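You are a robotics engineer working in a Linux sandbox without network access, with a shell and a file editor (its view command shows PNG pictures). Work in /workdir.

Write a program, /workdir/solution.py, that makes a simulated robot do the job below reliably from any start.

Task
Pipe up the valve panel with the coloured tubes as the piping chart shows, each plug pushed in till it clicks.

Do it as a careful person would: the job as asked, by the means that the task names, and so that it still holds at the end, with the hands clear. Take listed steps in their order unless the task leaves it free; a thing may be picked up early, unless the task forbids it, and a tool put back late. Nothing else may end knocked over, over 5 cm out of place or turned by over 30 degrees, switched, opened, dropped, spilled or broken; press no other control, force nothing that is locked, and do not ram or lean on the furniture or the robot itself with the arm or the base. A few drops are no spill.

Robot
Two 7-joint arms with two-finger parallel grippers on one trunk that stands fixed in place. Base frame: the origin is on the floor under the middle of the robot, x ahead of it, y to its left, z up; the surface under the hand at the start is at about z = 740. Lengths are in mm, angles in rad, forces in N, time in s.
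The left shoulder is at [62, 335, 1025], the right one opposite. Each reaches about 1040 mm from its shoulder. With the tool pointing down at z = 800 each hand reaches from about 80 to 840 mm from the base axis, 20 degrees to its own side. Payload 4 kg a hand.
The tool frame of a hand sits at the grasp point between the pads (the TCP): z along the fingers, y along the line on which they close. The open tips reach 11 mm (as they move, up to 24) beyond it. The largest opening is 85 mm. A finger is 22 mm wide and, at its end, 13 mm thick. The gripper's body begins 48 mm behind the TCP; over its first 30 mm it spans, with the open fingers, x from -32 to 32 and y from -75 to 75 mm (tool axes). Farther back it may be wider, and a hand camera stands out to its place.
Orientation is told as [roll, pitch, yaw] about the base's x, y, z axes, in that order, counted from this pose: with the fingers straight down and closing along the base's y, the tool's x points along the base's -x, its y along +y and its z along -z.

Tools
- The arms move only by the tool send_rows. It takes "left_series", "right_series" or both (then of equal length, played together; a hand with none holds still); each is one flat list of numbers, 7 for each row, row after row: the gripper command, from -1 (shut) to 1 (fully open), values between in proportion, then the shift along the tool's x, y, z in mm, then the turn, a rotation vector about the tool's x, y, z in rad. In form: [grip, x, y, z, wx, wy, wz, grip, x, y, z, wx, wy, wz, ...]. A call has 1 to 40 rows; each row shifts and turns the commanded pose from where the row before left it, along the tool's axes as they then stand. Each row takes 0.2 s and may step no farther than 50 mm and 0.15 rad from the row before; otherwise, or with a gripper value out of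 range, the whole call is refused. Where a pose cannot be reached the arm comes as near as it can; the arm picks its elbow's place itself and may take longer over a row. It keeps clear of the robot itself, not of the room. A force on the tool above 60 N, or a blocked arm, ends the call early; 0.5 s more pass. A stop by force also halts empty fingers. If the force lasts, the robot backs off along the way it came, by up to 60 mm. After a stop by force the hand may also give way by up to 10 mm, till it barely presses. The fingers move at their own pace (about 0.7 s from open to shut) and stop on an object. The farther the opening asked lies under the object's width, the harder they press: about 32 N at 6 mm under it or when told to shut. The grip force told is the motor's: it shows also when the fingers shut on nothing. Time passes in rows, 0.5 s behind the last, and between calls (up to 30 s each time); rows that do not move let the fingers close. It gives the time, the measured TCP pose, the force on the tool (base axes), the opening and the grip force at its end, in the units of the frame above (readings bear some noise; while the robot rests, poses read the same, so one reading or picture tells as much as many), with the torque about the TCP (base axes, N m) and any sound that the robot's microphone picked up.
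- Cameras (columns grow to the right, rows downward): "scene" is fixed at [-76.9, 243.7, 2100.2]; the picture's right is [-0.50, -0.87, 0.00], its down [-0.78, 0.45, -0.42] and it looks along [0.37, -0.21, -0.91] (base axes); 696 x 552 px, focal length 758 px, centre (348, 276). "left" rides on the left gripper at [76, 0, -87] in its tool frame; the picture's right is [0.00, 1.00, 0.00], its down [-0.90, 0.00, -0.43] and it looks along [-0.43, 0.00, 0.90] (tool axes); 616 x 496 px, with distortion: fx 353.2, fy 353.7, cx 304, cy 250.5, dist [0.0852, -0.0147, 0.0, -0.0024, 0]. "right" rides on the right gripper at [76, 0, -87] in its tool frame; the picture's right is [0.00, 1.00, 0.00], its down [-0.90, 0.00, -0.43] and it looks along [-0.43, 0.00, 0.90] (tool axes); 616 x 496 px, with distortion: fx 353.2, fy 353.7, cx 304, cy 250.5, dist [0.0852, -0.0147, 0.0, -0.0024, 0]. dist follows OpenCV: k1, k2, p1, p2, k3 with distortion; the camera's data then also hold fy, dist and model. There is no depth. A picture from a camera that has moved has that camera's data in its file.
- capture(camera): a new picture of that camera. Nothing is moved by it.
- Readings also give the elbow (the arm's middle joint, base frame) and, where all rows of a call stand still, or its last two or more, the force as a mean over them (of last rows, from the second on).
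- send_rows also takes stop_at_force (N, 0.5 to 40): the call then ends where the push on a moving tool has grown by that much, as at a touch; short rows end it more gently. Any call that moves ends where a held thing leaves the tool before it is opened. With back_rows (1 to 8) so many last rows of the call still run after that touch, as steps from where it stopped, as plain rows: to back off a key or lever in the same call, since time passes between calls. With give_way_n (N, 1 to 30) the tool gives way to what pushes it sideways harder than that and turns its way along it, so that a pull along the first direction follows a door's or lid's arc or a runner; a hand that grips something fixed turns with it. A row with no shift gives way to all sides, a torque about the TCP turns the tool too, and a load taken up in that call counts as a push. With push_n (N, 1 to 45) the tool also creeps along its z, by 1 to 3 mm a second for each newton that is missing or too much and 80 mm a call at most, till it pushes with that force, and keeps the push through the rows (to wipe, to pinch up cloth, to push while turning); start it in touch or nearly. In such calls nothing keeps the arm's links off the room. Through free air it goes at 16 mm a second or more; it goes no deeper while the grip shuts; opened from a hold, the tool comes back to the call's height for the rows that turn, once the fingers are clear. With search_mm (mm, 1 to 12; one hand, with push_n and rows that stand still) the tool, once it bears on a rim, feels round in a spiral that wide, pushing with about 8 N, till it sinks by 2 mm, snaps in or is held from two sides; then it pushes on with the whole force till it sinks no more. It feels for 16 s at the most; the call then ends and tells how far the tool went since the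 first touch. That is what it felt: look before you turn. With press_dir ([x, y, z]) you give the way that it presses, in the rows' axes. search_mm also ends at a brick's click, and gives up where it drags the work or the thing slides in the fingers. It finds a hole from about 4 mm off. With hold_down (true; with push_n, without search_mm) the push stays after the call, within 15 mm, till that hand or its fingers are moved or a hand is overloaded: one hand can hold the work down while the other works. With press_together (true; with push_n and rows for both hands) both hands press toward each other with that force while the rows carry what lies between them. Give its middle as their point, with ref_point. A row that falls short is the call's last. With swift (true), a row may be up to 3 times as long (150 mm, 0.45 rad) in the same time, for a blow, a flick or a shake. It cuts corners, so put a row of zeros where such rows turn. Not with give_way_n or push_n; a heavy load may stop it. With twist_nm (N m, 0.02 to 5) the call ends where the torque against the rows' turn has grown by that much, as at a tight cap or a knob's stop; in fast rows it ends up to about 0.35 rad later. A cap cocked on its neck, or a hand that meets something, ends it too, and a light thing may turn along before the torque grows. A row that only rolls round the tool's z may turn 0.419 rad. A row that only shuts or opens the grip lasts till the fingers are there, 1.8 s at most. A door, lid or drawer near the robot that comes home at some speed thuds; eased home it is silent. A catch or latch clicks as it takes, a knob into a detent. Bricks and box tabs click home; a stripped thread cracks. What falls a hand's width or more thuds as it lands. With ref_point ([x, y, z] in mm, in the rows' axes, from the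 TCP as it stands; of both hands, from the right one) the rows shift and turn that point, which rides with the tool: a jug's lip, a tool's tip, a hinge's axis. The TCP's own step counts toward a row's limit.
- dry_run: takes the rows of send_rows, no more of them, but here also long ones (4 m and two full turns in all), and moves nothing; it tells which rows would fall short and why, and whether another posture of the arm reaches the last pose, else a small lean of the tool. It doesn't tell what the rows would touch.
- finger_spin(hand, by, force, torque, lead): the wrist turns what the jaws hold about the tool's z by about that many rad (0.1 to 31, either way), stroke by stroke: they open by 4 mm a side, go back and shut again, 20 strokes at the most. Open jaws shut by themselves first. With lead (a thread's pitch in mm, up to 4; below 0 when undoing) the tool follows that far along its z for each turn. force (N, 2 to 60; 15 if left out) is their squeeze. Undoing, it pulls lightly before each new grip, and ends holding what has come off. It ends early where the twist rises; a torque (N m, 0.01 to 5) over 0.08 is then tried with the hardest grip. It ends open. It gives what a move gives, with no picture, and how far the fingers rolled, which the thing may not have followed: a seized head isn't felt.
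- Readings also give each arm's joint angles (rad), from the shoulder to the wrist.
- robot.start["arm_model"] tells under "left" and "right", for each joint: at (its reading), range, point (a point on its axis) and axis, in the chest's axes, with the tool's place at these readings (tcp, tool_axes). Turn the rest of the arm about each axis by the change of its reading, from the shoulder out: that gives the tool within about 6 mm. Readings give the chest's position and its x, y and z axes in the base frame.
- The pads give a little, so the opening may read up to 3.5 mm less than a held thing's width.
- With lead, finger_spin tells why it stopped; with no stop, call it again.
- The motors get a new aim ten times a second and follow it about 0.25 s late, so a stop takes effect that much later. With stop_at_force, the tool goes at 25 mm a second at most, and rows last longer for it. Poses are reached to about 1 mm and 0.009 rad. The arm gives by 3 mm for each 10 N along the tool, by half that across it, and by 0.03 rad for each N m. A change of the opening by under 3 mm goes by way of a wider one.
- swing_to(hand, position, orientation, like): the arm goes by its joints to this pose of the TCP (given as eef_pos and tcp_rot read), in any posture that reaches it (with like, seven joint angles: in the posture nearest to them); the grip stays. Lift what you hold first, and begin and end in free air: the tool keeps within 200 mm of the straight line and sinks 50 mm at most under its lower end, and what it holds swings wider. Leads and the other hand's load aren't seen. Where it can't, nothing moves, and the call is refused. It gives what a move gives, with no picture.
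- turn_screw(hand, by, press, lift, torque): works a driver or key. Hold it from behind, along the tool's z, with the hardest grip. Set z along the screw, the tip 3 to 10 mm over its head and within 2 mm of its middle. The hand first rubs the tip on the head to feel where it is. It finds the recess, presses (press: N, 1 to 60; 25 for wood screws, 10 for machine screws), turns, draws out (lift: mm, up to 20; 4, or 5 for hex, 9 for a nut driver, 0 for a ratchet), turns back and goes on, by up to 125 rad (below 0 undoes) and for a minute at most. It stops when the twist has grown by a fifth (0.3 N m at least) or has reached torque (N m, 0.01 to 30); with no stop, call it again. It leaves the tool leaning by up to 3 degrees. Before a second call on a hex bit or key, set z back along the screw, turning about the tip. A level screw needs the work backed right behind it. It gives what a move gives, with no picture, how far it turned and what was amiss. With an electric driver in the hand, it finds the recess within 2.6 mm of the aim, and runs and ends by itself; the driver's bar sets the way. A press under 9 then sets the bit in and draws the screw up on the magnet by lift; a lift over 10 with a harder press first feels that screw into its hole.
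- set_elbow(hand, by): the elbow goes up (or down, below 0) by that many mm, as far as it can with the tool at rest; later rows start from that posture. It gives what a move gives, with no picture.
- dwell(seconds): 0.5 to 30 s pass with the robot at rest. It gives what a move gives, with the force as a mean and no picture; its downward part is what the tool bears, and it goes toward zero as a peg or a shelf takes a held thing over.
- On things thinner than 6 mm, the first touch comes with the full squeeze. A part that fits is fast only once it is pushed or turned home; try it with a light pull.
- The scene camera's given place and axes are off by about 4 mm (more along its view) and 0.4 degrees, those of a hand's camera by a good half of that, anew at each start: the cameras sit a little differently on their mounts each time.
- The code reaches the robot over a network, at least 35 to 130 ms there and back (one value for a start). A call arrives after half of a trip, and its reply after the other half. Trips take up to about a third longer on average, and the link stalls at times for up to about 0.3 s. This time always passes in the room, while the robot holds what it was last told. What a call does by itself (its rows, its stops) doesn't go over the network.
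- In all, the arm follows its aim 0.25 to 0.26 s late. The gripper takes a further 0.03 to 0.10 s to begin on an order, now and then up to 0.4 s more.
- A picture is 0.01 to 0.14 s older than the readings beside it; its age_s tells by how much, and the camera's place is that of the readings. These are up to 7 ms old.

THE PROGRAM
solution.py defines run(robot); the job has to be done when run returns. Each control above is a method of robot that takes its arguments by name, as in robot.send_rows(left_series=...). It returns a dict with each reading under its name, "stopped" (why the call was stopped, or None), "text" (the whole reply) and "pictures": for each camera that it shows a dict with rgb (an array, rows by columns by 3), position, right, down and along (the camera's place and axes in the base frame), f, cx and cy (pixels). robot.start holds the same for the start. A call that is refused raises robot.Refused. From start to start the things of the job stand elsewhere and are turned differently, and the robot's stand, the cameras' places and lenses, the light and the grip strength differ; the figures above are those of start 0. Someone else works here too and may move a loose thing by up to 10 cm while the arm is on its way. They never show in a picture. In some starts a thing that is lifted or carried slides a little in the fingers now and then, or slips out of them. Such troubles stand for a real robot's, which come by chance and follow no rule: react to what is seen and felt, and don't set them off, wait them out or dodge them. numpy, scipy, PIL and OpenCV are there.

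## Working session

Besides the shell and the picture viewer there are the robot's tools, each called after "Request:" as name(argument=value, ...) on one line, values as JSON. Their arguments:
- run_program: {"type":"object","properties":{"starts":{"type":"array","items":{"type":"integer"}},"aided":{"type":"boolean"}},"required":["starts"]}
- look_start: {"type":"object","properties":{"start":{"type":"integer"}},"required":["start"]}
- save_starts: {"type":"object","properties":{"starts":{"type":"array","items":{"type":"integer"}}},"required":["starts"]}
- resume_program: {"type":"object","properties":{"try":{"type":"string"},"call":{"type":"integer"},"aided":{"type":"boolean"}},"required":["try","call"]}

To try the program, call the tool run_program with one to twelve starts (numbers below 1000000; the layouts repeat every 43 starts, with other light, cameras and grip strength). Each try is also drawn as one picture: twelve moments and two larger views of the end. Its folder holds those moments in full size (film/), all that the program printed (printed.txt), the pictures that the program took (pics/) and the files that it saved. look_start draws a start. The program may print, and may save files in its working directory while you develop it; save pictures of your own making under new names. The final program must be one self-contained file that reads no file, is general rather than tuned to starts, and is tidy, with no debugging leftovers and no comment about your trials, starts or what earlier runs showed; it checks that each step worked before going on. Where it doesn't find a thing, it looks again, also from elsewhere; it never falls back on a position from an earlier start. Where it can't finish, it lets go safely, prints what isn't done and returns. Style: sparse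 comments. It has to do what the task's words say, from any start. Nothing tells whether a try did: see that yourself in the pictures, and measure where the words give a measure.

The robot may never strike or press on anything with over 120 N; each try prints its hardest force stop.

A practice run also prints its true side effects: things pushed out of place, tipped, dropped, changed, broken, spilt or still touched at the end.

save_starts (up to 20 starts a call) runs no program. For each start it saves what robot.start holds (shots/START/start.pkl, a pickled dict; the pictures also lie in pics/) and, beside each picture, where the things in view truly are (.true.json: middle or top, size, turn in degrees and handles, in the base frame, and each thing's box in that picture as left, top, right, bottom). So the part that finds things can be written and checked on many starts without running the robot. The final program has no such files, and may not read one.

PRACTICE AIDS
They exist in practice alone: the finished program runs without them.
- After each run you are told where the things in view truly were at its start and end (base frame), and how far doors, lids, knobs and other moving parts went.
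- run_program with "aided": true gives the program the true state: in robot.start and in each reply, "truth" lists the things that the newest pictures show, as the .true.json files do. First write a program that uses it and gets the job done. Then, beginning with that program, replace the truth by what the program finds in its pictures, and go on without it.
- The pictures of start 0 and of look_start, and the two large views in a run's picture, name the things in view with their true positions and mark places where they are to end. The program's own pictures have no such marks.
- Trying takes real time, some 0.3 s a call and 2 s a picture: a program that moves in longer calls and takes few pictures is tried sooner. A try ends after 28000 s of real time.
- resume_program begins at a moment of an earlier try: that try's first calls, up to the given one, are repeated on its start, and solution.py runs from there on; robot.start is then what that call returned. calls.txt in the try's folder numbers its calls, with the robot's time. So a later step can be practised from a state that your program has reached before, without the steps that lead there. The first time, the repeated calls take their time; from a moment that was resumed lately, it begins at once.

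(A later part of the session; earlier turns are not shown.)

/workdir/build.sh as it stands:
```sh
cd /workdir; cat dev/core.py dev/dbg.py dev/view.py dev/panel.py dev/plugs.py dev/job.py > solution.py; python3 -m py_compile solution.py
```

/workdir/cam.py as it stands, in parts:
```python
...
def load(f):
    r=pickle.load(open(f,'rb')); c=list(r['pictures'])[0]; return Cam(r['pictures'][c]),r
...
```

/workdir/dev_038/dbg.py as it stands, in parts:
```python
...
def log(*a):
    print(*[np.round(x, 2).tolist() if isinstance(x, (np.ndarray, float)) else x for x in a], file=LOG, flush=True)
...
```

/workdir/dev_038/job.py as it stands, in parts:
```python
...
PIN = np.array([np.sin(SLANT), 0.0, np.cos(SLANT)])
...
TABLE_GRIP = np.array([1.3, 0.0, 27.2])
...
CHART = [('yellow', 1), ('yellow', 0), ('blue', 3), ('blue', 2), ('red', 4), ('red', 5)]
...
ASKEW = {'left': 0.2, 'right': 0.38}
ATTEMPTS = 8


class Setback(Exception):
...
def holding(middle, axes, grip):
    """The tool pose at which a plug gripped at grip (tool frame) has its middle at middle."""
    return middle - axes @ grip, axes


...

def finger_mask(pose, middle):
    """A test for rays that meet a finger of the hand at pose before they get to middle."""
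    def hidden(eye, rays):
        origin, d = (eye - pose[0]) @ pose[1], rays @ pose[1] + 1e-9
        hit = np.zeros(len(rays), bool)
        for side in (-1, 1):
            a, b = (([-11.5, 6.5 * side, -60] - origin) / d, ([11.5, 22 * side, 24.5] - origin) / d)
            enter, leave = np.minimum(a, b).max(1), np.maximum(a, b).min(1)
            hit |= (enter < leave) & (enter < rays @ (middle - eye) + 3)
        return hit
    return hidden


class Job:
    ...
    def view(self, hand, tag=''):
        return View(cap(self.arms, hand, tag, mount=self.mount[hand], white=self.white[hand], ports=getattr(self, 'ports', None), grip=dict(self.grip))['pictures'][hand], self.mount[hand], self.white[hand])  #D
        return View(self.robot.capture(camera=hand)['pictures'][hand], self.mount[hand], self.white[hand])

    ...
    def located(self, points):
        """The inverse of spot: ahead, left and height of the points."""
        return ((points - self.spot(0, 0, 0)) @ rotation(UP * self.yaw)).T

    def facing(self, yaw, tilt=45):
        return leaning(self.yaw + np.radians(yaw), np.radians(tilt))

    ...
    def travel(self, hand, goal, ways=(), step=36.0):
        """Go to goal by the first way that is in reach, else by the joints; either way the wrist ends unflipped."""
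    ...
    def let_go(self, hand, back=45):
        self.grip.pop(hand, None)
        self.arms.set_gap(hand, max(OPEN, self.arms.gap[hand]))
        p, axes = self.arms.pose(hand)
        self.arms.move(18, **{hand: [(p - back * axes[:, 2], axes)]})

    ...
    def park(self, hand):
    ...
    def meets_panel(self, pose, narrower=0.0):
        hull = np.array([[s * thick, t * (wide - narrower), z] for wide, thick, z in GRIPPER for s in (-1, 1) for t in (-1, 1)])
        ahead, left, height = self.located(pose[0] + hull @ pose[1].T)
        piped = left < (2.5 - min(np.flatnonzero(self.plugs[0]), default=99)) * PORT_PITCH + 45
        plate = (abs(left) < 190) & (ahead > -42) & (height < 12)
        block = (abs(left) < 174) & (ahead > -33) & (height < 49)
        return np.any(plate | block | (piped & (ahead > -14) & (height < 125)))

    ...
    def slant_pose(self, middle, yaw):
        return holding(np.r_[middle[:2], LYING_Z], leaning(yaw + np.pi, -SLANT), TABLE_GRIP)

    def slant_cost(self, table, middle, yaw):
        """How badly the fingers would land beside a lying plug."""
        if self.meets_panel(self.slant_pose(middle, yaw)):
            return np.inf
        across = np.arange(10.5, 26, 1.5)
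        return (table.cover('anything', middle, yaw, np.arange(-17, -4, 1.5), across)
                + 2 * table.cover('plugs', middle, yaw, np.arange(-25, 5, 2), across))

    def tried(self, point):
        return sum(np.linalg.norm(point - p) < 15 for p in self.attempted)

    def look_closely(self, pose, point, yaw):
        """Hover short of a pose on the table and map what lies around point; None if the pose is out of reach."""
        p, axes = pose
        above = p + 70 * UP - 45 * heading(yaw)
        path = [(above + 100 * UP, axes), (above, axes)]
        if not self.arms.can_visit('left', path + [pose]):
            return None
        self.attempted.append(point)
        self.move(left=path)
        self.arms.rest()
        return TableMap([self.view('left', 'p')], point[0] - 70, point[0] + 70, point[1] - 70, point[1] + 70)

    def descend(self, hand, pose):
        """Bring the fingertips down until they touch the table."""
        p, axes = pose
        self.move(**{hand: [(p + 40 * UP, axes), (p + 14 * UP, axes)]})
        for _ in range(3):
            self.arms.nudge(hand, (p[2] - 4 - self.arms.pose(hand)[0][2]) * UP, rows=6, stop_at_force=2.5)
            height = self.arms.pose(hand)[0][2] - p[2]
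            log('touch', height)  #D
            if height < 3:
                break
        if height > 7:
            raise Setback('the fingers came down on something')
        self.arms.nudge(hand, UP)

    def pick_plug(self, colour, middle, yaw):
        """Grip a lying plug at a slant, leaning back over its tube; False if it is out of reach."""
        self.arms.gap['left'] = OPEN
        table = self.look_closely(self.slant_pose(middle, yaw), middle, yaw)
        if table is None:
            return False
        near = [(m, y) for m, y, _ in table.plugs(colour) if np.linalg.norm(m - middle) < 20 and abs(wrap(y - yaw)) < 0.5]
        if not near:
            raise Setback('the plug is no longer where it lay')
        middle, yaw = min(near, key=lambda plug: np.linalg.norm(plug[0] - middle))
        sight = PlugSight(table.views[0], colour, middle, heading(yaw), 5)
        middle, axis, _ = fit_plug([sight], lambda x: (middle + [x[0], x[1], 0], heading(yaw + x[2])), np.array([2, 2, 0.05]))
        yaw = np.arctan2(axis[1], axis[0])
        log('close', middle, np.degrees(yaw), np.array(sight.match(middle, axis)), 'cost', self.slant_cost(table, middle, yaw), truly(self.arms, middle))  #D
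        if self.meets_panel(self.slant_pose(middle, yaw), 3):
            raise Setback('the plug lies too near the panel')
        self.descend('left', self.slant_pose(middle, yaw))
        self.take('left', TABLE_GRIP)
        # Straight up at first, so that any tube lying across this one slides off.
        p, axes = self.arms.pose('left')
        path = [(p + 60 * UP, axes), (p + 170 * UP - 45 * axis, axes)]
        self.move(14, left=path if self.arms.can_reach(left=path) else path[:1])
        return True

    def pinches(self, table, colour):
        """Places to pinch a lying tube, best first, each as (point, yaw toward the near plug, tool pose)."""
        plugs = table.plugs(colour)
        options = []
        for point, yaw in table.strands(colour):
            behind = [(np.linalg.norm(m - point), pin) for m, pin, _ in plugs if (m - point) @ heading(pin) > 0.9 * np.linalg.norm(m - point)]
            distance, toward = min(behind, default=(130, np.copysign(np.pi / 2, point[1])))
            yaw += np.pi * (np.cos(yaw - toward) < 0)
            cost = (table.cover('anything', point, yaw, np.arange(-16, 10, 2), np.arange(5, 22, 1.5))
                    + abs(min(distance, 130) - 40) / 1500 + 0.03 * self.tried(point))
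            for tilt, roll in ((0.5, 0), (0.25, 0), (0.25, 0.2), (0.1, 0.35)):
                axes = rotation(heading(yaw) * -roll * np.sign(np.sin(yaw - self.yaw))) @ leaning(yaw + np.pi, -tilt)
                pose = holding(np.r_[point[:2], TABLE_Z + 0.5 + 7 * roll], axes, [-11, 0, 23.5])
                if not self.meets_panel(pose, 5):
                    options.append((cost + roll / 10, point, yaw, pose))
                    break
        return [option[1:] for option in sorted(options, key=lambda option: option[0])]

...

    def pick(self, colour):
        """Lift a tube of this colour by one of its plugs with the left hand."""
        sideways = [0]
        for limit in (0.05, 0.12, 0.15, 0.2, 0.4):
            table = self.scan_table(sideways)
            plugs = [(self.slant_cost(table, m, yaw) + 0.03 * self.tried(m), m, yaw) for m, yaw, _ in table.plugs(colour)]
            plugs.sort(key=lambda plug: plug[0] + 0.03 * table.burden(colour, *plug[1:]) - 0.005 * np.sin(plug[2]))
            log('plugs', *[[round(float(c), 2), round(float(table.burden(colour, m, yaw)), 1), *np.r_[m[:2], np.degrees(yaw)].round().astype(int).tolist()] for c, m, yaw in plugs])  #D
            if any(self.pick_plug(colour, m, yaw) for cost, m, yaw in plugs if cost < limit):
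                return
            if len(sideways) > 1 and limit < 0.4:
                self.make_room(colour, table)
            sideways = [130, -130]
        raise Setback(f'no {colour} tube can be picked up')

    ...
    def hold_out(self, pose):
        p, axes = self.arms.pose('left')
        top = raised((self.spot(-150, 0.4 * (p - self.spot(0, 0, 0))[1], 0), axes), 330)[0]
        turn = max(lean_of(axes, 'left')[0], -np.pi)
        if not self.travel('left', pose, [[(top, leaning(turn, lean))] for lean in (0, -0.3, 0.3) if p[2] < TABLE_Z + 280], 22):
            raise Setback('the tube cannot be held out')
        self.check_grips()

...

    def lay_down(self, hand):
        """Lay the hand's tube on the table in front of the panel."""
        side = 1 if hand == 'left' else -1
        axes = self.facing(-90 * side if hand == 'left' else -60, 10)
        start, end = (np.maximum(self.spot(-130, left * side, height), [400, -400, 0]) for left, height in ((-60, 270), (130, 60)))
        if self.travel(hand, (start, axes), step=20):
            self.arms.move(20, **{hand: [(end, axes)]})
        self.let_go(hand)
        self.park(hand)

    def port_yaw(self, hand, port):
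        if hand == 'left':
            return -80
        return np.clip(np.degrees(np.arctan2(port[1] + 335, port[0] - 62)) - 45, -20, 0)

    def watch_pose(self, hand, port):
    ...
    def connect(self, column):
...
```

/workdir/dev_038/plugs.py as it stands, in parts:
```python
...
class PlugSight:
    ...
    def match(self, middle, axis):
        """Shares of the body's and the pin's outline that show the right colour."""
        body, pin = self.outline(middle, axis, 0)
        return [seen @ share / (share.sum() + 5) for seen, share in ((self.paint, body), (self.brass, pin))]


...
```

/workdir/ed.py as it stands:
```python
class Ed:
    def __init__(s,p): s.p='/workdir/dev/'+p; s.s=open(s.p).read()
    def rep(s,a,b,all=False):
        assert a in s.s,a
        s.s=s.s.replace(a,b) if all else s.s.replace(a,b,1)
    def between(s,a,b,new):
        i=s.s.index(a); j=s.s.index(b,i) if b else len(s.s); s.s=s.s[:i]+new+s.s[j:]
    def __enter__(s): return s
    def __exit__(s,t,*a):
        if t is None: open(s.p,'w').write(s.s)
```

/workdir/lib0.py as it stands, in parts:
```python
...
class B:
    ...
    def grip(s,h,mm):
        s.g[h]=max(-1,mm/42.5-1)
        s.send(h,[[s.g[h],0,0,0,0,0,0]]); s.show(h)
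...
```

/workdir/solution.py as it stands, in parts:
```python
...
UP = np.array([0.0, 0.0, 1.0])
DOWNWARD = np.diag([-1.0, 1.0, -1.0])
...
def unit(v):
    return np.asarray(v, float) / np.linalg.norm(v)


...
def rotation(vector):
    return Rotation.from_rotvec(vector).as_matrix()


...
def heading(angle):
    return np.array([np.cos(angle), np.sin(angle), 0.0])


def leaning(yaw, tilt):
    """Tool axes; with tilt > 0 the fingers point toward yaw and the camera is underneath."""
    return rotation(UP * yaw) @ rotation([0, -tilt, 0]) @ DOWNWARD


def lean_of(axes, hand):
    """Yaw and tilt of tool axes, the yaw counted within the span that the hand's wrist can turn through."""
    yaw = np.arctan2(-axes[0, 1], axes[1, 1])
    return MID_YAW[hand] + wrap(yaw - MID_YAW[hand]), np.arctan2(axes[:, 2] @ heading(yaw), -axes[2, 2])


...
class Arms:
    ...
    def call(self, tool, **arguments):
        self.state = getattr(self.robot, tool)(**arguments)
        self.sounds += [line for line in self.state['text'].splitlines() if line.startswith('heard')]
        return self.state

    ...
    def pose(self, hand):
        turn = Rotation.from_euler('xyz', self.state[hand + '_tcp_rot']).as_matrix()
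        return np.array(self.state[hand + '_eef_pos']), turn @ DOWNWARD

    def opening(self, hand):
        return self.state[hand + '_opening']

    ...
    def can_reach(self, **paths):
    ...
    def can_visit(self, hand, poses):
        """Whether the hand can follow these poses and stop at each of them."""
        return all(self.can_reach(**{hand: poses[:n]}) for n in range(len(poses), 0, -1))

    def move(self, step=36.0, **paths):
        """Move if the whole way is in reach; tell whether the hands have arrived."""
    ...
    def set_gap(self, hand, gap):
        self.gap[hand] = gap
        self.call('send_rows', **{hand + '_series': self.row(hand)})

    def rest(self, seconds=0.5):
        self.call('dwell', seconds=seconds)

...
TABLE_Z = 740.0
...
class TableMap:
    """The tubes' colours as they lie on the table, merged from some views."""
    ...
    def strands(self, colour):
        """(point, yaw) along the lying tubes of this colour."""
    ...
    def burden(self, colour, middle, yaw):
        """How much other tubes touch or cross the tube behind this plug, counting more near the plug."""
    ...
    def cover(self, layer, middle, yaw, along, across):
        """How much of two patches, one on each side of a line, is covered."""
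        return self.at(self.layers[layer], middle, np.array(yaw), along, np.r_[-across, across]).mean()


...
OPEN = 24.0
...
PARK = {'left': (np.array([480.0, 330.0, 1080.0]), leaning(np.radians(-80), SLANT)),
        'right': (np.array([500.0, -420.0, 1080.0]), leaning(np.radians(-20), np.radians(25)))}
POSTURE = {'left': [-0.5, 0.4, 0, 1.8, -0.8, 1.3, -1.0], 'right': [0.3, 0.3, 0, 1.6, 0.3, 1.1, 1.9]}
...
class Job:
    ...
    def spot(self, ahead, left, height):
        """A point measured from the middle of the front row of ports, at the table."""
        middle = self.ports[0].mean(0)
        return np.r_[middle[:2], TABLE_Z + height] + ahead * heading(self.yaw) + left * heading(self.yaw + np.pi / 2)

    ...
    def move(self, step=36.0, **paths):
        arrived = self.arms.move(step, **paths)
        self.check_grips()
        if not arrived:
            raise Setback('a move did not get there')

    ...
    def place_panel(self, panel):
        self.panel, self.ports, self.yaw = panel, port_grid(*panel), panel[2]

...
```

```bash
cd /workdir && cp fallback_038.py solution.py; grep -vE '^(pic|  t)' runs/040_start26/log.txt
```

```text
left yaw 90 (380, 300, 200, 100, 40, -20, -80, -140, -220, -320)
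260 C C C C C C . . . . 
330 C C C C C C . . . . 
400 C C C C C . . . . . 
480 C C C C C . . . . . 
560 C C C C . . . . . . 
left yaw 135 (380, 300, 200, 100, 40, -20, -80, -140, -220, -320)
260 C C C C C . . . . . 
330 C C C C . . . . . . 
400 C C C . . . . . . . 
480 C C . . . . . . . . 
560 . . . . . . . . . . 
left yaw 180 (380, 300, 200, 100, 40, -20, -80, -140, -220, -320)
260 C C C C C C C C . . 
330 C C C C C C C . . . 
400 C C C C C . . . . . 
480 . . . . . . . . . . 
560 . . . . . . . . . . 
left yaw -135 (380, 300, 200, 100, 40, -20, -80, -140, -220, -320)
260 C C C C C C C C C C 
330 C C C C C C C C C C 
400 C C C C C C C C C C 
480 C C C C C C C C C . 
560 . . C C C C . . . . 
left yaw -90 (380, 300, 200, 100, 40, -20, -80, -140, -220, -320)
260 C C . . . . C C C C 
330 C C C C C C C C C C 
400 C C C C C C C C C C 
480 C C C C C C C C C C 
560 C C C C C C C C C C 
left yaw -45 (380, 300, 200, 100, 40, -20, -80, -140, -220, -320)
260 . . . . . . . C C C 
330 C . . . . . . C C C 
400 C . . . . . C C C C 
480 C C C . C C C C C C 
560 C C C C C C C C C C 
left yaw 0 (380, 300, 200, 100, 40, -20, -80, -140, -220, -320)
260 . . . . . . . C . . 
330 . . . . . C C C . . 
400 . . . C C C C C C . 
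480 . . . C C C C C C C 
560 . . C C C C C C C C 
left yaw 45 (380, 300, 200, 100, 40, -20, -80, -140, -220, -320)
260 . . C C C . . . . . 
330 . . C C C C . . . . 
400 . C C C C C C C . . 
480 C C C C C C C C . . 
560 C C C C C C C . . . 
right yaw 90 (200, 100, 20, -60, -140, -220, -320, -420)
260 P P P P P . . P 
330 P P P P P P P P 
400 P P P P P P P P 
480 P P P P P P P P 
560 P P P P P P P P 
right yaw 135 (200, 100, 20, -60, -140, -220, -320, -420)
260 P P P P P P P P 
330 P P P P P P P P 
400 P P P P P P P P 
480 P P P P P P P P 
560 . P P P P P P P 
right yaw 180 (200, 100, 20, -60, -140, -220, -320, -420)
260 P P P P P P P P 
330 P P P P P P P P 
400 P P P P P P P P 
480 . P P P P P P P 
560 . . P P P P P P 
right yaw -135 (200, 100, 20, -60, -140, -220, -320, -420)
260 P P P P P P P P 
330 P P P P P P P P 
400 . P P P P P P P 
480 . . P P P P P P 
560 . . . P P P P . 
right yaw -90 (200, 100, 20, -60, -140, -220, -320, -420)
260 P P P P P P . . 
330 P P P P P P P P 
400 . P P P P P P P 
480 . P P P P P P P 
560 . . P P P P P P 
right yaw -45 (200, 100, 20, -60, -140, -220, -320, -420)
260 P P P P P . . . 
330 P P P P P P . . 
400 P P P P P P P P 
480 P P P P P P P P 
560 . P P P P P P P 
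right yaw 0 (200, 100, 20, -60, -140, -220, -320, -420)
260 P P P P P . . . 
330 P P P P P . . . 
400 P P P P P P P P 
480 P P P P P P P P 
560 P P P P P P P P 
right yaw 45 (200, 100, 20, -60, -140, -220, -320, -420)
260 P P P P . . . . 
330 P P P P P . . P 
400 P P P P P P P P 
480 P P P P P P P P 
560 P P P P P P P P 
```

```bash
cd /workdir && python3 - <<'E'
import glob,re,os
for f in sorted(glob.glob('runs/0[123]*/log.txt')):
    L=open(f).read().split('\n')
    for i,l in enumerate(L):
        m=re.match(r'close \[([-\d.]+), ([-\d.]+),.*?\] ([-\d.]+)',l)
        if m:
            x,y,a=map(float,m.groups())
            if abs((a-90+180)%360-180)>40 or y<20:
                q=[re.search(r'q (\[.*?\])',k).group(1) for k in L[i+1:i+12] if k.startswith('  t') and ' l [' in k]
                nxt=[k[:60] for k in L[i+1:i+22] if k.startswith(('SWING','SETBACK'))]
                print(f[5:-8],round(x),round(y),round(a),q[4] if len(q)>4 else '',nxt[:1])
print()
for f in sorted(glob.glob('runs/0[0123]*/log.txt')):
    L=open(f).read().split('\n')
    for i,l in enumerate(L):
        if l.startswith('pinch'):
            t=[k for k in L[i-6:i] if k.startswith('touch')]
            print(f[5:-8],l[:70],t[-1:],re.search(r'\] (\[.*?\]) F',L[i-1]).group(1))
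E
```

```text
015_start0 471 -169 -84 [0.0, 0.8, -1.2, 1.4, 0.7, 1.2, 0.2] []
016_start0 470 -171 -84 [0.1, 0.8, -1.1, 1.4, 0.6, 1.2, 0.3] []
016_start0 415 -73 -88 [-0.3, 0.6, -1.2, 1.7, 0.5, 1.1, 0.5] []
016_start0 374 -106 -88 [-0.2, 0.6, -1.2, 1.8, 0.5, 1.0, 0.4] []
017_start1 472 -278 -85 [0.3, 1.1, -0.8, 1.5, 0.6, 0.2, 0.4] ['SETBACK t111 a move did not get there [15.6, 43.9]']
017_start2 446 -177 -94 [0.0, 1.1, -1.0, 1.7, 0.6, 0.2, 0.7] []
017_start2 452 -40 -93 [-0.3, 1.1, -1.0, 1.9, 0.3, 0.2, 1.1] []
017_start2 522 -155 -77 [0.1, 1.0, -0.8, 1.7, 0.8, 0.1, 0.2] []
017_start7 427 -157 -95 [0.0, 1.1, -0.9, 1.8, 0.2, 0.2, 1.0] []
017_start7 352 -68 -89 [-0.1, 0.9, -0.9, 2.2, 0.2, -0.2, 1.0] []
017_start7 372 199 153 [0.7, 1.0, 0.4, 1.4, -0.2, 1.6, -2.9] []
017_start8 392 -220 -93 [0.2, 1.0, -0.8, 1.8, 0.3, 0.0, 0.8] ['SETBACK t103 a move did not get there [14.9, 26.0]']
018_start1 471 -277 -85 [0.2, 0.9, -1.0, 1.5, 0.5, 0.4, 0.4] []
018_start1 391 -207 -85 [0.1, 0.7, -1.0, 1.9, 0.5, 0.1, 0.3] []
018_start1 415 -87 -82 [-0.4, 0.8, -1.3, 2.1, 0.8, 0.2, 0.1] []
018_start1 344 -71 -86 [-0.5, 0.8, -1.3, 2.3, 1.0, 0.1, 0.0] []
018_start13 369 -266 -91 [0.2, 0.8, -0.9, 1.8, 0.3, 0.2, 0.5] []
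018_start13 363 -117 -86 [-0.3, 0.7, -1.2, 2.1, 0.5, 0.1, 0.4] []
018_start13 321 -285 -88 [0.3, 0.7, -0.9, 1.9, 1.2, 0.2, -0.5] []
018_start13 282 -239 -80 [0.3, 0.6, -1.0, 2.1, 2.1, 0.3, -1.6] ['SETBACK t597 a move did not get there [14.9, 25.9]']
018_start13 310 -141 -72 [0.9, 0.3, -0.0, 2.4, 0.8, -0.3, -0.5] ['SETBACK t662 a move did not get there [15.2, 25.9]']
018_start2 445 -178 -94 [-0.1, 1.0, -1.2, 1.7, 0.4, 0.5, 0.7] []
018_start8 392 -220 -92 [0.0, 0.8, -1.0, 1.8, 0.2, 0.3, 0.7] []
018_start8 354 -151 -87 [-0.1, 0.7, -1.1, 2.1, 0.5, 0.1, 0.3] []
018_start8 291 20 -100 [-0.8, 1.1, -1.6, 2.3, 0.8, 0.6, 0.5] []
018_start8 271 -154 -84 [-0.1, 0.7, -1.4, 2.3, 2.0, 0.4, -1.3] ['SETBACK t749 a move did not get there [15.1, 26.1]']
019_start11 581 -278 -85 [0.1, 1.1, -1.1, 1.2, 0.5, 0.6, 0.6] []
019_start11 440 -184 -88 [-0.1, 0.8, -1.0, 1.8, 0.2, 0.3, 0.8] []
019_start13 368 -266 -91 [0.2, 0.8, -0.9, 1.8, 0.2, 0.2, 0.6] []
019_start13 308 2 93 [1.3, 1.1, 0.5, 0.8, -0.0, 2.0, -2.6] []
019_start13 281 -240 -80 [0.6, 0.5, -0.6, 2.1, 0.2, -0.2, 0.2] []
019_start2 528 -190 -62 [0.3, 0.6, -0.6, 1.8, 0.5, 0.0, -0.0] []
019_start3 499 -227 -76 [0.1, 0.8, -0.8, 1.7, 0.4, 0.2, 0.4] []
019_start3 336 -104 -97 [0.3, 0.4, -0.2, 2.1, -1.2, 0.7, 2.2] []
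019_start4 360 18 -98 [-0.2, 0.4, -0.3, 2.1, -0.9, 0.9, 2.3] []
019_start4 338 -155 -86 [-0.1, 0.6, -1.1, 2.2, 0.3, 0.0, 0.5] []
020_start10 420 -220 -82 [0.1, 0.7, -0.9, 1.9, 0.5, 0.1, 0.3] []
020_start12 446 -247 -86 [0.3, 0.7, -0.6, 1.7, -0.6, 0.3, 1.4] []
020_start12 410 -307 -91 [0.4, 0.8, -0.7, 1.6, -0.3, 0.3, 1.0] []
020_start12 360 -286 -88 [0.3, 0.7, -0.8, 1.8, 0.3, 0.2, 0.5] []
020_start14 446 -103 -89 [-0.3, 0.8, -1.0, 1.9, -0.1, 0.4, 1.2] []
020_start14 392 -213 -93 [0.0, 0.8, -1.0, 1.8, 0.0, 0.3, 0.9] []
020_start5 380 -291 -101 [0.2, 1.0, -1.1, 1.5, 0.4, 0.5, 0.7] []
020_start5 426 -199 -96 [-0.1, 1.0, -1.2, 1.7, 0.5, 0.5, 0.7] []
020_start5 339 -235 -95 [0.1, 0.8, -1.1, 1.9, 0.4, 0.2, 0.5] []
020_start6 510 -261 -87 [0.1, 1.0, -1.1, 1.4, 0.6, 0.5, 0.5] []
020_start6 466 -258 -84 [0.1, 0.9, -0.9, 1.6, 0.4, 0.3, 0.4] []
020_start6 427 -316 -89 [0.3, 0.9, -0.8, 1.5, 0.2, 0.3, 0.6] []
020_start9 497 -284 -80 [0.2, 0.9, -0.9, 1.5, 0.5, 0.3, 0.3] []
020_start9 416 -126 -94 [-0.3, 0.8, -1.1, 1.9, 0.2, 0.4, 1.0] []
021_start15 373 -1 -120 [-0.5, 1.1, -1.4, 1.7, 0.3, 1.0, 1.3] ['SWING t300 left [-0.553, 0.915, -1.356, 1.85, 0.29, 0.808, 1']
021_start15 327 -7 -127 [-0.3, 1.3, -1.1, 1.9, 0.4, 0.6, 1.5] []
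021_start15 315 41 -172 [-0.1, 1.2, -1.4, 1.2, 0.4, 1.8, 1.8] []
021_start15 365 30 33 [1.5, 0.6, 0.2, 1.7, 0.7, 1.2, -2.3] []
021_start15 371 37 15 [1.0, 0.6, -0.7, 2.0, 1.1, 1.3, -2.6] []
021_start16 453 -236 -85 [0.1, 0.9, -1.0, 1.7, 0.5, 0.3, 0.4] []
021_start16 485 -218 -41 [1.1, 0.5, 0.1, 1.9, 1.7, 0.2, -2.0] []
021_start16 518 38 -83 [-0.7, 0.9, -1.2, 1.9, 0.2, 0.5, 1.1] []
021_start16 489 -147 12 [1.3, 0.8, -0.0, 1.4, 0.9, 1.1, -2.0] []
021_start16 515 -12 -36 [1.1, 0.3, 0.6, 2.3, 0.6, -0.3, -0.7] []
021_start16 481 122 -114 [-0.6, 1.0, -0.9, 1.4, -0.0, 1.3, 1.8] []
021_start16 380 -228 -87 [0.2, 0.8, -0.8, 1.9, 0.4, 0.0, 0.5] ['SETBACK t1300 the left hand has no plug [0.0, 44.1]']
021_start16 387 -241 -85 [0.3, 0.8, -0.7, 1.9, 0.6, -0.0, 0.1] ['SETBACK t1337 the left hand has no plug [0.0, 44.1]']
021_start16 539 -92 -13 [1.6, 0.6, 0.7, 1.9, 0.8, 0.2, -1.6] []
021_start17 462 -38 -91 [-0.5, 0.9, -1.2, 1.9, 0.1, 0.5, 1.2] []
021_start17 452 132 41 [1.3, 0.5, 0.3, 1.9, 0.7, 1.1, -2.3] []
021_start17 405 -163 -86 [-0.1, 0.7, -1.0, 2.0, 0.1, 0.2, 0.8] ['SETBACK t514 the left hand has no plug [0.0, 44.0]']
021_start17 438 72 -85 [-0.5, 0.5, -0.6, 2.1, -0.8, 0.7, 2.1] []
021_start17 468 121 -74 [-0.1, 0.4, 0.1, 2.2, -1.1, 0.9, 2.4] []
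024_start15 386 50 -154 [0.2, 0.9, -0.1, 1.2, -0.4, 1.7, 2.4] []
024_start15 433 -62 71  ['SETBACK t495 a move did not get there [14.9, 24.2]']
024_start15 444 -60 -41 [1.5, 0.3, 0.8, 2.4, 0.6, -0.3, -0.7] []
024_start15 434 12 -110 [-0.2, 0.7, -0.5, 1.7, -0.6, 1.0, 2.1] ['SWING t850 left [-0.188, 0.576, -0.464, 1.772, -0.607, 0.955']
024_start15 462 82 39 [1.2, 0.6, 0.1, 1.8, 0.8, 1.2, -2.3] ['SETBACK t926 a move did not get there [13.2, 23.9]']
024_start17 462 -39 -90 [-0.5, 0.9, -1.2, 1.9, 0.1, 0.5, 1.2] []
024_start17 427 32 -147 [-0.1, 1.0, -0.7, 1.1, -0.1, 1.6, 2.1] []
024_start17 434 0 -136 [-0.1, 1.0, -0.7, 1.2, -0.2, 1.4, 2.0] []
024_start17 402 -83 -150 [0.2, 1.1, -0.7, 0.9, -0.1, 1.6, 2.0] []
024_start17 422 18 -108 [-0.4, 0.7, -0.8, 1.8, -0.4, 0.9, 1.9] []
024_start17 435 1 -147 [0.0, 1.0, -0.6, 1.0, -0.2, 1.7, 2.1] []
024_start17 402 114 -144 [-0.2, 0.9, -0.6, 1.3, -0.2, 1.6, 2.2] []
038_start20 427 -236 -94 [0.0, 0.9, -1.1, 1.7, 0.3, 0.4, 0.7] []
038_start20 395 -172 -86 [0.0, 0.6, -0.9, 2.0, -0.5, 0.2, 1.3] []
038_start20 296 -191 -90 [0.1, 0.6, -1.0, 2.1, -0.8, 0.0, 1.6] []
038_start21 464 -177 -87 [-0.1, 0.8, -1.0, 1.8, 0.0, 0.3, 0.9] []
038_start21 369 -174 -88 [-0.0, 0.7, -1.0, 2.0, -0.1, 0.1, 1.0] []
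038_start22 387 -223 -92 [0.0, 0.8, -1.0, 1.8, 0.3, 0.3, 0.7] []
038_start22 333 16 78 [1.4, 0.9, 0.3, 1.0, 0.2, 1.8, -2.5] []
038_start22 267 -197 -90 [0.1, 0.6, -1.0, 2.2, -0.0, -0.0, 0.7] []
038_start23 501 -250 -89 [0.1, 1.0, -1.0, 1.5, 0.3, 0.5, 0.8] []
038_start23 435 -239 -96 [0.1, 0.9, -0.9, 1.6, 0.0, 0.5, 1.0] []
038_start23 407 -310 -86 [0.4, 0.8, -0.8, 1.7, 0.2, 0.2, 0.5] []
038_start24 546 163 -39 [-0.9, 0.5, -1.1, 2.3, -0.1, -0.1, 0.7] []
038_start25 437 -187 -92 [-0.1, 0.9, -1.1, 1.7, 0.3, 0.4, 0.8] []
038_start25 459 -90 -94 [-0.3, 0.9, -1.1, 1.8, 0.1, 0.5, 1.1] []
038_start25 401 -65 -99 [-0.3, 0.7, -0.9, 1.9, -0.5, 0.6, 1.7] []
039_start15 416 4 -113 [-0.5, 0.9, -1.1, 1.7, 0.0, 0.9, 1.5] []
039_start26 416 -315 -71 [0.9, 0.6, -0.1, 1.7, 1.9, -0.1, -1.6] ['SWING t762 left [0.874, 0.599, -0.12, 1.747, 1.854, -0.147, ']
039_start26 304 -218 -95 [0.1, 0.8, -1.1, 2.0, 0.6, 0.2, 0.3] []
039_start27 484 -160 -89 [-0.1, 0.8, -1.0, 1.7, -0.0, 0.4, 1.1] []
039_start27 405 -209 -82 [0.1, 0.7, -0.9, 1.9, 0.0, 0.1, 0.7] []
039_start28 431 -303 -93 [0.2, 1.0, -1.1, 1.5, 0.6, 0.4, 0.5] []
039_start28 460 -235 -87 [0.1, 0.8, -0.9, 1.7, 0.2, 0.3, 0.7] []
039_start28 393 -309 -84 [0.4, 0.7, -0.7, 1.7, -0.0, 0.2, 0.7] []
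039_start28 295 -4 94 [1.4, 1.1, 0.8, 0.8, -0.2, 2.0, -2.5] []
039_start29 345 -67 -85 [0.7, 0.3, 0.4, 2.3, -1.5, 0.8, 2.4] []
039_start29 317 -136 -89 [-0.1, 0.6, -1.1, 2.2, -0.8, 0.1, 1.6] []
039_start30 362 -114 -84 [-0.2, 0.6, -1.1, 2.2, -0.4, 0.1, 1.2] []
039_start31 390 -122 -83 [0.0, 0.9, -0.8, 2.1, -0.0, -0.2, 1.0] ['SETBACK t371 the left hand has no plug [0.0, 23.6]']
039_start31 372 -126 -92 [-0.3, 0.8, -1.2, 2.0, 0.3, 0.2, 0.7] []
039_start31 416 17 -92 [-0.7, 0.8, -1.2, 2.0, -0.0, 0.5, 1.3] []

017_start11 pinch [539.63, 38.68, 746.5] 2.6 ['touch -0.1'] [-90, 0]
017_start2 pinch [534.25, -12.97, 746.5] 3.4 ['touch 1.28'] [-105, 0]
017_start7 pinch [510.91, 244.98, 746.5] 2.5 ['touch -0.6'] [-98, 0]
018_start11 pinch [545.57, 81.97, 746.5] 2.7 ['touch 1.48'] [-277, 0]
018_start2 pinch [570.27, 192.78, 746.5] 2.8 ['touch -1.0'] [-285, 0]
018_start2 pinch [442.27, 32.78, 746.5] 3.2 ['touch -0.5'] [-233, 0]
018_start2 pinch [508.27, 14.78, 746.5] 2.7 ['touch 1.1'] [-128, 0]
018_start8 pinch [413.51, -19.85, 746.5] 3.4 ['touch 0.3'] [-90, 0]
019_start11 pinch [545.55, 88.4, 746.5] 3.0 shift [-34.44, 44.88, 0.0] ['touch 0.2'] [-97, -29]
019_start2 pinch [570.65, 187.07, 746.5] 3.2 shift [-63.13, -3.79, 0.0] ['touch 0.21'] [-105, -14]
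019_start3 pinch [467.05, 198.47, 746.5] 2.9 shift [-52.18, -13.3, 0.0] ['touch -0.2'] [-98, -29]
020_start10 pinch [475.8, -193.25, 746.5] 3.8 shift [-62.1, 12.0, -0.0] ['touch -0.39'] [-262, -14]
020_start14 pinch [496.16, 35.1, 746.5] 2.0 shift [2.08, 60.79, 0.0] ['touch -1.1'] [-83, -29]
020_start5 pinch [472.8, -105.99, 746.5] 2.3 shift [-37.57, -55.57, 0.0] ['touch 0.3'] [-278, -29]
021_start15 pinch [431.37, 18.3, 746.5] 3.2 shift [-33.46, 29.67, -0.0] ['touch 0.61'] [-285, -15]
021_start15 pinch [365.37, -39.7, 746.5] 2.7 shift [-25.19, -55.37, 0.0] ['touch 0.1'] [-285, -29]
021_start15 pinch [327.37, -51.7, 746.5] 3.1 shift [8.97, 43.81, 0.0] ['touch 0.1'] [-75, -29]
021_start16 pinch [482.22, -58.36, 746.5] 1.0 shift [1.1, -99.99, 0.0] ['touch 0.4'] [-322, -29]
021_start17 pinch [489.51, -14.53, 746.5] 2.8 shift [-40.0, 69.28, 0.0] ['touch 0.4'] [-150, -29]
023_start15 pinch [473.56, 222.78, 746.5] 3.4 shift [-72.79, -1.2, 0.0] ['touch -0.29'] [-105, -14]
024_start15 pinch [532.1, 241.95, 746.5] 1.6 shift [-72.79, -1.2, 0.0] ['touch -0.59'] [-105, -14]
024_start17 pinch [479.04, 79.44, 746.5] 2.9 shift [-35.43, 52.39, 0.0] ['touch 1.81'] [-37, -14]
038_start20 pinch [457.78, 69.1, 746.5] 3.2 shift [-70.0, 60.0, 0.0] ['touch 0.9'] [-90, -29]
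038_start22 pinch [426.95, -108.14, 746.5] 2.4 shift [-40.0, 20.0, -0.0] ['touch 1.2'] [-270, -29]
038_start23 pinch [575.97, 108.16, 746.5] 3.2 shift [-50.0, -20.0, 0.0] ['touch -0.29'] [-90, -14]
038_start24 pinch [528.95, -55.67, 746.5] 2.9 shift [-50.0, -20.0, 0.0] ['touch 0.6'] [-270, -28]
039_start26 pinch [434.63, -248.11, 746.5] 0.2 shift [-82.45, -1.39, -0.0] ['touch 3.45'] [-255, -6]
039_start26 pinch [430.63, -232.11, 746.5] 0.0 shift [-81.93, 9.39, -0.0] ['touch 2.25'] [-263, -6]
039_start26 pinch [428.63, -218.11, 746.5] 0.0 shift [-81.93, 9.39, -0.0] ['touch 3.45'] [-263, -6]
039_start26 pinch [432.63, -234.11, 746.5] 0.0 shift [-82.45, -1.39, -0.0] ['touch 1.95'] [-255, -6]
039_start26 pinch [436.63, -252.11, 746.5] 0.2 shift [-82.45, -1.39, -0.0] ['touch 2.35'] [-255, -6]
039_start29 pinch [464.72, 240.39, 746.5] 2.9 shift [-50.0, 20.0, 0.0] ['touch -0.1'] [-90, -29]
```

```bash
cd /workdir && grep -nE ' (75[5-9]|76[0-6])\.[0-9]+' runs/039_start26/calls.txt | cut -c1-160 | head -30; head -3 runs/039_start26/calls.txt | cut -c1-200
```

```text
711:711 755.9 s send_rows
712:712 756.7 s send_rows
713:713 757.7 s send_rows
714:714 757.8 s dry_run
715:715 757.9 s dry_run
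716:716 761.9 s send_rows
717:717 762.1 s dry_run
718:718 762.2 s dry_run
719:719 762.2 s dry_run
720:720 762.4 s dry_run
721:721 762.5 s dry_run
722:722 765.1 s send_rows
723:723 765.2 s capture
724:724 766.0 s send_rows
725:725 766.1 s dry_run
1 0.1 s dry_run
2 2.1 s send_rows
3 6.0 s swing_to
```

```bash
cd /workdir && cat > dev/sw.py <<'E'

def run(robot):
    job = Job(robot); arms = job.arms
    job.place_panel(np.array([544.5, -29.7, -0.08]))
    arms.gap = {'left': 0, 'right': OPEN}
    over = np.array([404., 113, 1064]), leaning(np.radians(-85), np.radians(33))
    def sw(name, p, axes, like=POSTURE['left']):
        angles = Rotation.from_matrix(axes @ DOWNWARD).as_euler('xyz')
        try:
            r = arms.call('swing_to', hand='left', position=list(map(float, p)), orientation=angles.tolist(), like=like)
            print(name, 'OK', r['left_joint angles'], r['left_eef_pos'], r['clock']); return True
        except robot.Refused as e:
            print(name, 'refused', e); return False
    p, axes = arms.pose('left')
    for name, goal in (('over', over), ('over+60', (over[0] + 60 * UP, over[1]))):
        if sw(name, *goal): return
    mid = job.spot(-150, 0, 330)
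    for name, path in (('same', [(mid, axes)]), ('vert', [(p, leaning(lean_of(axes, 'left')[0], 0))]),
                       ('same+vert', [(mid, axes), (mid, leaning(-np.pi, 0))]), ('same+vert+over', [(mid, axes), (mid, leaning(-np.pi, 0)), over])):
        print(name, arms.can_reach(left=path), arms.dry[:300])
    if arms.move(22, left=[(mid, axes)]):
        print('moved', arms.state['left_joint angles'])
        print(arms.can_reach(left=[over]), arms.dry[:300])
        if sw('over after shift', *over): return
    sw('park', *PARK['left'])
E
sh build.sh; cat dev/sw.py >> solution.py
```

```text
(no output)
```

Request:
resume_program(try="039_start26", call=722)

```text
start 26: the program ran to its end; ended at 761 s after 11 calls; force stops 0; side effects: tube blue b is still touched; picture: runs/041_start26/film.png
truly, at the start (base frame, mm): yellow tube middle [248.0, -71.0, 743.0]; yellow plug middle [248.0, 73.0, 746.0], turned -108.0 degrees; yellow plug middle [249.0, -214.0, 746.0], turned -121.0 degrees; yellow tube middle [304.0, 39.0, 743.0]; yellow plug middle [316.0, 182.0, 746.0], turned -112.0 degrees; yellow plug middle [292.0, -104.0, 746.0], turned -126.0 degrees; blue tube middle [373.0, -180.0, 743.0]; blue plug middle [347.0, -40.0, 746.0], turned 11.0 degrees; blue plug middle [417.0, -316.0, 746.0], turned -72.0 degrees; blue tube middle [316.0, -76.0, 743.0]; blue plug middle [331.0, 67.0, 746.0], turned -95.0 degrees; blue plug middle [305.0, -219.0, 746.0], turned -57.0 degrees; red tube middle [424.0, -199.0, 743.0]; red plug middle [387.0, -60.0, 746.0], turned -87.0 degrees; red plug middle [460.0, -338.0, 746.0], turned -107.0 degrees; red tube middle [377.0, -84.0, 744.0]
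truly, at the end (base frame, mm): yellow tube middle [248.0, -71.0, 743.0]; yellow plug middle [248.0, 73.0, 746.0], turned -108.0 degrees; yellow plug middle [249.0, -214.0, 746.0], turned -121.0 degrees; yellow tube middle [304.0, 39.0, 743.0]; yellow plug middle [316.0, 182.0, 746.0], turned -112.0 degrees; yellow plug middle [292.0, -104.0, 746.0], turned -126.0 degrees; blue tube middle [335.0, 29.0, 948.0]; blue plug middle [329.0, 50.0, 807.0], turned -71.0 degrees; blue plug middle [357.0, -35.0, 1051.0], turned -60.0 degrees; blue tube middle [316.0, -76.0, 743.0]; blue plug middle [331.0, 67.0, 746.0], turned -95.0 degrees; blue plug middle [305.0, -219.0, 746.0], turned -57.0 degrees; red tube middle [424.0, -199.0, 743.0]; red plug middle [387.0, -60.0, 746.0], turned -76.0 degrees; red plug middle [460.0, -338.0, 746.0], turned -125.0 degrees; red tube middle [538.0, -207.0, 825.0]
over refused it found no way there; nothing moved
over+60 refused it found no way there; nothing moved
same True every row is in reach
vert False left hand would fall short: row 7 (row 7: joint 4 at its end (1 is at the shoulder); short by 1.0 mm and 0.07 rad; no clear posture reaches the last pose from here; it does with the tool turned by [-0.244, -0.087, 0.0] rad about the base axes)
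same+vert False left hand would fall short: row 9, 10, 11 (row 9: the arm would meet the robot's body; short by 0.0 mm and 0.192 rad; another posture of the arm reaches the last pose)
same+vert+over False left hand would fall short: row 7, 9, 10, 11, 12, 13, 14, 15, 16 (row 7: the arm would meet the robot's body; short by 0.0 mm and 0.175 rad; another posture of the arm reaches the last pose)
moved [1.07, -0.051, 0.492, 2.136, 2.26, -0.572, -1.827]
False left hand would fall short: row 6, 7, 8, 9, 10, 11, 12, 13, 14 (row 6: the arm would meet the robot's body; short by 5.0 mm and 0.122 rad; another posture of the arm reaches the last pose)
over after shift refused it found no way there; nothing moved
park refused it found no way there; nothing moved
```

```bash
cd /workdir && cp fallback_038.py solution.py && python3 - <<'E'
from ed import Ed
with Ed('job.py') as e:
    e.rep("""ATTEMPTS = 8
""","""LEFT_SHOULDER = np.array([62.0, 335.0])
ATTEMPTS = 8
""")
    e.rep("""def finger_mask(pose, middle):""",'''def strain(middle, yaw):
    """How awkward a lying plug is for the left arm, with the wrist far out or in line with the forearm."""
    outward, pin = middle[:2] - LEFT_SHOULDER, heading(yaw)[:2]
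    return max(0, np.linalg.norm(outward - 280 * pin) - 600) / 400 + 0.1 * (unit(outward) @ pin > 0.95)


def finger_mask(pose, middle):''')
    e.between("    def look_closely(self","    def descend(self",'''    def look_closely(self, hand, poses, point, yaw):
        """Hover short of some poses on the table and map what lies around point; None if they are out of reach."""
        p, axes = poses[0]
        above = p + 70 * UP - 45 * heading(yaw)
        path = [(above + 100 * UP, axes), (above, axes)]
        if not self.arms.can_visit(hand, path + poses):
            return None
        self.attempted.append(point)
        self.move(**{hand: path})
        self.arms.rest()
        return TableMap([self.view(hand, 'p')], point[0] - 70, point[0] + 70, point[1] - 70, point[1] + 70)

''')
    e.rep("self.look_closely(self.slant_pose(middle, yaw), middle, yaw)","self.look_closely('left', [self.slant_pose(middle, yaw)], middle, yaw)")
    e.between("    def pinches(self","    def pick(self",'''    def pinches(self, table, colour, course=None):
        """Places to pinch a lying tube, best first, each as (point, yaw toward the near plug or along course, tool pose)."""
        plugs = table.plugs(colour)
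        options = []
        for point, yaw in table.strands(colour):
            behind = [(np.linalg.norm(m - point), pin) for m, pin, _ in plugs if (m - point) @ heading(pin) > 0.9 * np.linalg.norm(m - point)]
            distance, toward = min(behind, default=(130, np.copysign(np.pi / 2, point[1] + 150)))
            yaw += np.pi * (np.cos(yaw - (toward if course is None else course)) < 0)
            cost = (table.cover('anything', point, yaw, np.arange(-16, 10, 2), np.arange(5, 22, 1.5))
                    + abs(min(distance, 130) - 40) / 1500 + max(0, -150 - point[1]) / 3000 + 0.03 * self.tried(point))
            for tilt, roll in ((0.5, 0), (0.25, 0), (0.25, 0.2)):
                axes = rotation(heading(yaw) * -roll * np.sign(np.sin(yaw - self.yaw))) @ leaning(yaw + np.pi, -tilt)
                pose = holding(np.r_[point[:2], TABLE_Z + 0.5 + 7 * roll], axes, [-11, 0, 23.5])
                if not self.meets_panel(pose, 5):
                    options.append((cost + roll / 10, point, yaw, pose))
                    break
        return [option[1:] for option in sorted(options, key=lambda option: option[0])]

    def clear_shift(self, table, point, yaw, pose):
        """The shift that takes the plug ahead of a pinch to a free place that suits the left hand."""
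        def cost(shift):
            if any(self.meets_panel((pose[0] + part * shift, pose[1]), 5) for part in (0.3, 0.6, 1)):
                return np.inf
            middle = point + 40 * heading(yaw) + shift
            ahead, left, _ = self.located(middle)
            return (min(self.slant_cost(table, middle + 12 * heading(self.yaw), yaw), 1) + min(self.slant_cost(table, middle, yaw), 1)
                    + table.cover('anything', middle, yaw, np.arange(-45, 26, 3), np.arange(0, 30, 2)) + strain(middle, yaw)
                    + np.linalg.norm(shift) / 2000 + (max(0, -230 - ahead) + max(0, abs(left) - 220)) / 200)

        return min((a * heading(yaw) + b * heading(yaw + np.pi / 2) for a in range(-20, 241, 20) for b in range(-120, 121, 10)), key=cost)

    def drag_clear(self, hand, colour, point, yaw, pose, shift):
        """Pinch a tube behind its plug and set that end down elsewhere; False if it is out of reach."""
        arms = self.arms
        arms.gap[hand] = 14
        close = self.look_closely(hand, [pose, (pose[0] + shift, pose[1])], point, yaw)
        if close is None:
            return False
        near = [pinch for pinch in self.pinches(close, colour, yaw) if np.linalg.norm(pinch[0] - point) < 12 and np.cos(pinch[1] - yaw) > 0.85]
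        if not near:
            raise Setback('the tube is no longer where it lay')
        self.descend(hand, near[0][2])
        arms.set_gap(hand, 0)
        log('pinch', hand, point, arms.opening(hand), 'shift', shift)  #D
        p, axes = arms.pose(hand)
        arms.move(12, **{hand: [(p + 25 * UP + 0.1 * shift, axes), (p + 25 * UP + shift, axes), (p + 4 * UP + shift, axes)]})
        arms.set_gap(hand, 14)
        p, axes = arms.pose(hand)
        self.move(25, **{hand: [(p + 50 * UP, axes), (p + 170 * UP - 45 * heading(yaw), axes)]})
        return True

    def make_room(self, colour, table):
        """Drag a tube whose plugs are hemmed in or out of the left hand's reach into the open."""
        options = self.pinches(table, colour)
        while options:
            drag = colour, *options[0], self.clear_shift(table, *options[0])
            if self.drag_clear('left', *drag):
                return
            self.park('left')
            if self.drag_clear('right', *drag):
                return self.park('right')
            options = [option for option in options if np.linalg.norm(option[0] - options[0][0]) > 20]

''')
    e.rep("plug[0] + 0.03 * table.burden(colour, *plug[1:]) - 0.005 * np.sin(plug[2]))","plug[0] + 0.03 * table.burden(colour, *plug[1:]) + 0.15 * strain(*plug[1:]) - 0.005 * np.sin(plug[2]))")
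    e.rep("""            raise Setback('the tube cannot be held out')""","""            self.lay_down('left')
            raise Setback('the tube cannot be held out')""")
    e.between("    def lay_down(self","    def port_yaw",'''    def lay_down(self, hand):
        """Lay the hand's tube on the table in front of the panel."""
        def stroke(side, axes):
            return [(np.maximum(self.spot(-130, left * side, height), [400, -400, 0]), axes) for left, height in ((-60, 270), (130, 60))]

        start, end = stroke(1, self.facing(-90, 10)) if hand == 'left' else stroke(-1, self.facing(-60, 10))
        if not (self.travel(hand, start, step=20) and self.arms.move(20, **{hand: [end]})):
            axes = self.arms.pose(hand)[1]
            side = np.sign(axes[1] @ PIN)
            if not self.arms.move(20, **{hand: stroke(side, axes)}):
                self.arms.move(20, **{hand: stroke(-side, axes)})
        self.let_go(hand)
        self.park(hand)

''')
E
cat > dev/sw2.py <<'E'

def run(robot):
    job = Job(robot); arms = job.arms
    job.place_panel(np.array([544.49, -29.74, -0.08]))
    d = np.array([1, 1, 1, 57, 57, 57])
    job.mount = {'left': np.array([2.36, 0.32, -1.0, 0.05, 0.26, 0.04]) / d, 'right': np.array([0.77, 2.1, -1.25, -0.15, -0.04, -0.19]) / d}
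    job.white = WHITE
    job.plugs[:, 5] = 'red'
    arms.gap = {'left': 0, 'right': OPEN}
    job.grip['left'], job.pin['left'] = TABLE_GRIP, PIN
    for column in (2, 4, 3):
        log('=== TUBE', column + 1, CHART[column][0], 't%.0f' % job.arms.state['clock'])
        job.connect(column)
E
python3 - <<'E'
import pickle,glob
w={h:pickle.load(open(sorted(glob.glob(f'/workdir/runs/039_start26/c0*_{h}_h.pkl'))[0],'rb'))['white'].tolist() for h in ('left','right')}
s=open('/workdir/dev/sw2.py').read().replace('WHITE','{h: np.array(v) for h, v in %r.items()}'%w)
open('/workdir/dev/sw2.py','w').write(s)
E
sh build.sh; cat dev/sw2.py >> solution.py
```

```text
(no output)
```

Request:
resume_program(try="039_start26", call=722)

```text
start 26: the program ran to its end; ended at 1443 s after 613 calls; force stops 0; side effects: none; picture: runs/042_start26/film.png
truly, at the start (base frame, mm): yellow tube middle [248.0, -71.0, 743.0]; yellow plug middle [248.0, 73.0, 746.0], turned -108.0 degrees; yellow plug middle [249.0, -214.0, 746.0], turned -121.0 degrees; yellow tube middle [304.0, 39.0, 743.0]; yellow plug middle [316.0, 182.0, 746.0], turned -112.0 degrees; yellow plug middle [292.0, -104.0, 746.0], turned -126.0 degrees; blue tube middle [373.0, -180.0, 743.0]; blue plug middle [347.0, -40.0, 746.0], turned 11.0 degrees; blue plug middle [417.0, -316.0, 746.0], turned -72.0 degrees; blue tube middle [316.0, -76.0, 743.0]; blue plug middle [331.0, 67.0, 746.0], turned -95.0 degrees; blue plug middle [305.0, -219.0, 746.0], turned -57.0 degrees; red tube middle [424.0, -199.0, 743.0]; red plug middle [387.0, -60.0, 746.0], turned -87.0 degrees; red plug middle [460.0, -338.0, 746.0], turned -107.0 degrees; red tube middle [377.0, -84.0, 744.0]
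truly, at the end (base frame, mm): yellow tube middle [248.0, -71.0, 743.0]; yellow plug middle [248.0, 73.0, 746.0], turned -108.0 degrees; yellow plug middle [249.0, -214.0, 746.0], turned -121.0 degrees; yellow tube middle [302.0, 38.0, 743.0]; yellow plug middle [316.0, 180.0, 746.0], turned -95.0 degrees; yellow plug middle [292.0, -106.0, 746.0], turned -167.0 degrees; blue tube middle [561.0, -63.0, 836.0]; blue plug middle [496.0, -54.0, 793.0], turned 74.0 degrees; blue plug middle [592.0, -5.0, 793.0], turned 96.0 degrees; blue tube middle [539.0, -60.0, 811.0]; blue plug middle [501.0, 2.0, 793.0], turned 77.0 degrees; blue plug middle [588.0, -61.0, 793.0], turned 95.0 degrees; red tube middle [556.0, -140.0, 802.0]; red plug middle [492.0, -110.0, 793.0], turned -172.0 degrees; red plug middle [583.0, -117.0, 793.0], turned -114.0 degrees; red tube middle [539.0, -208.0, 825.0]
blue tube, attempt 1: the tube cannot be held out
red tube, attempt 1: the plug sits askew in the hand
```

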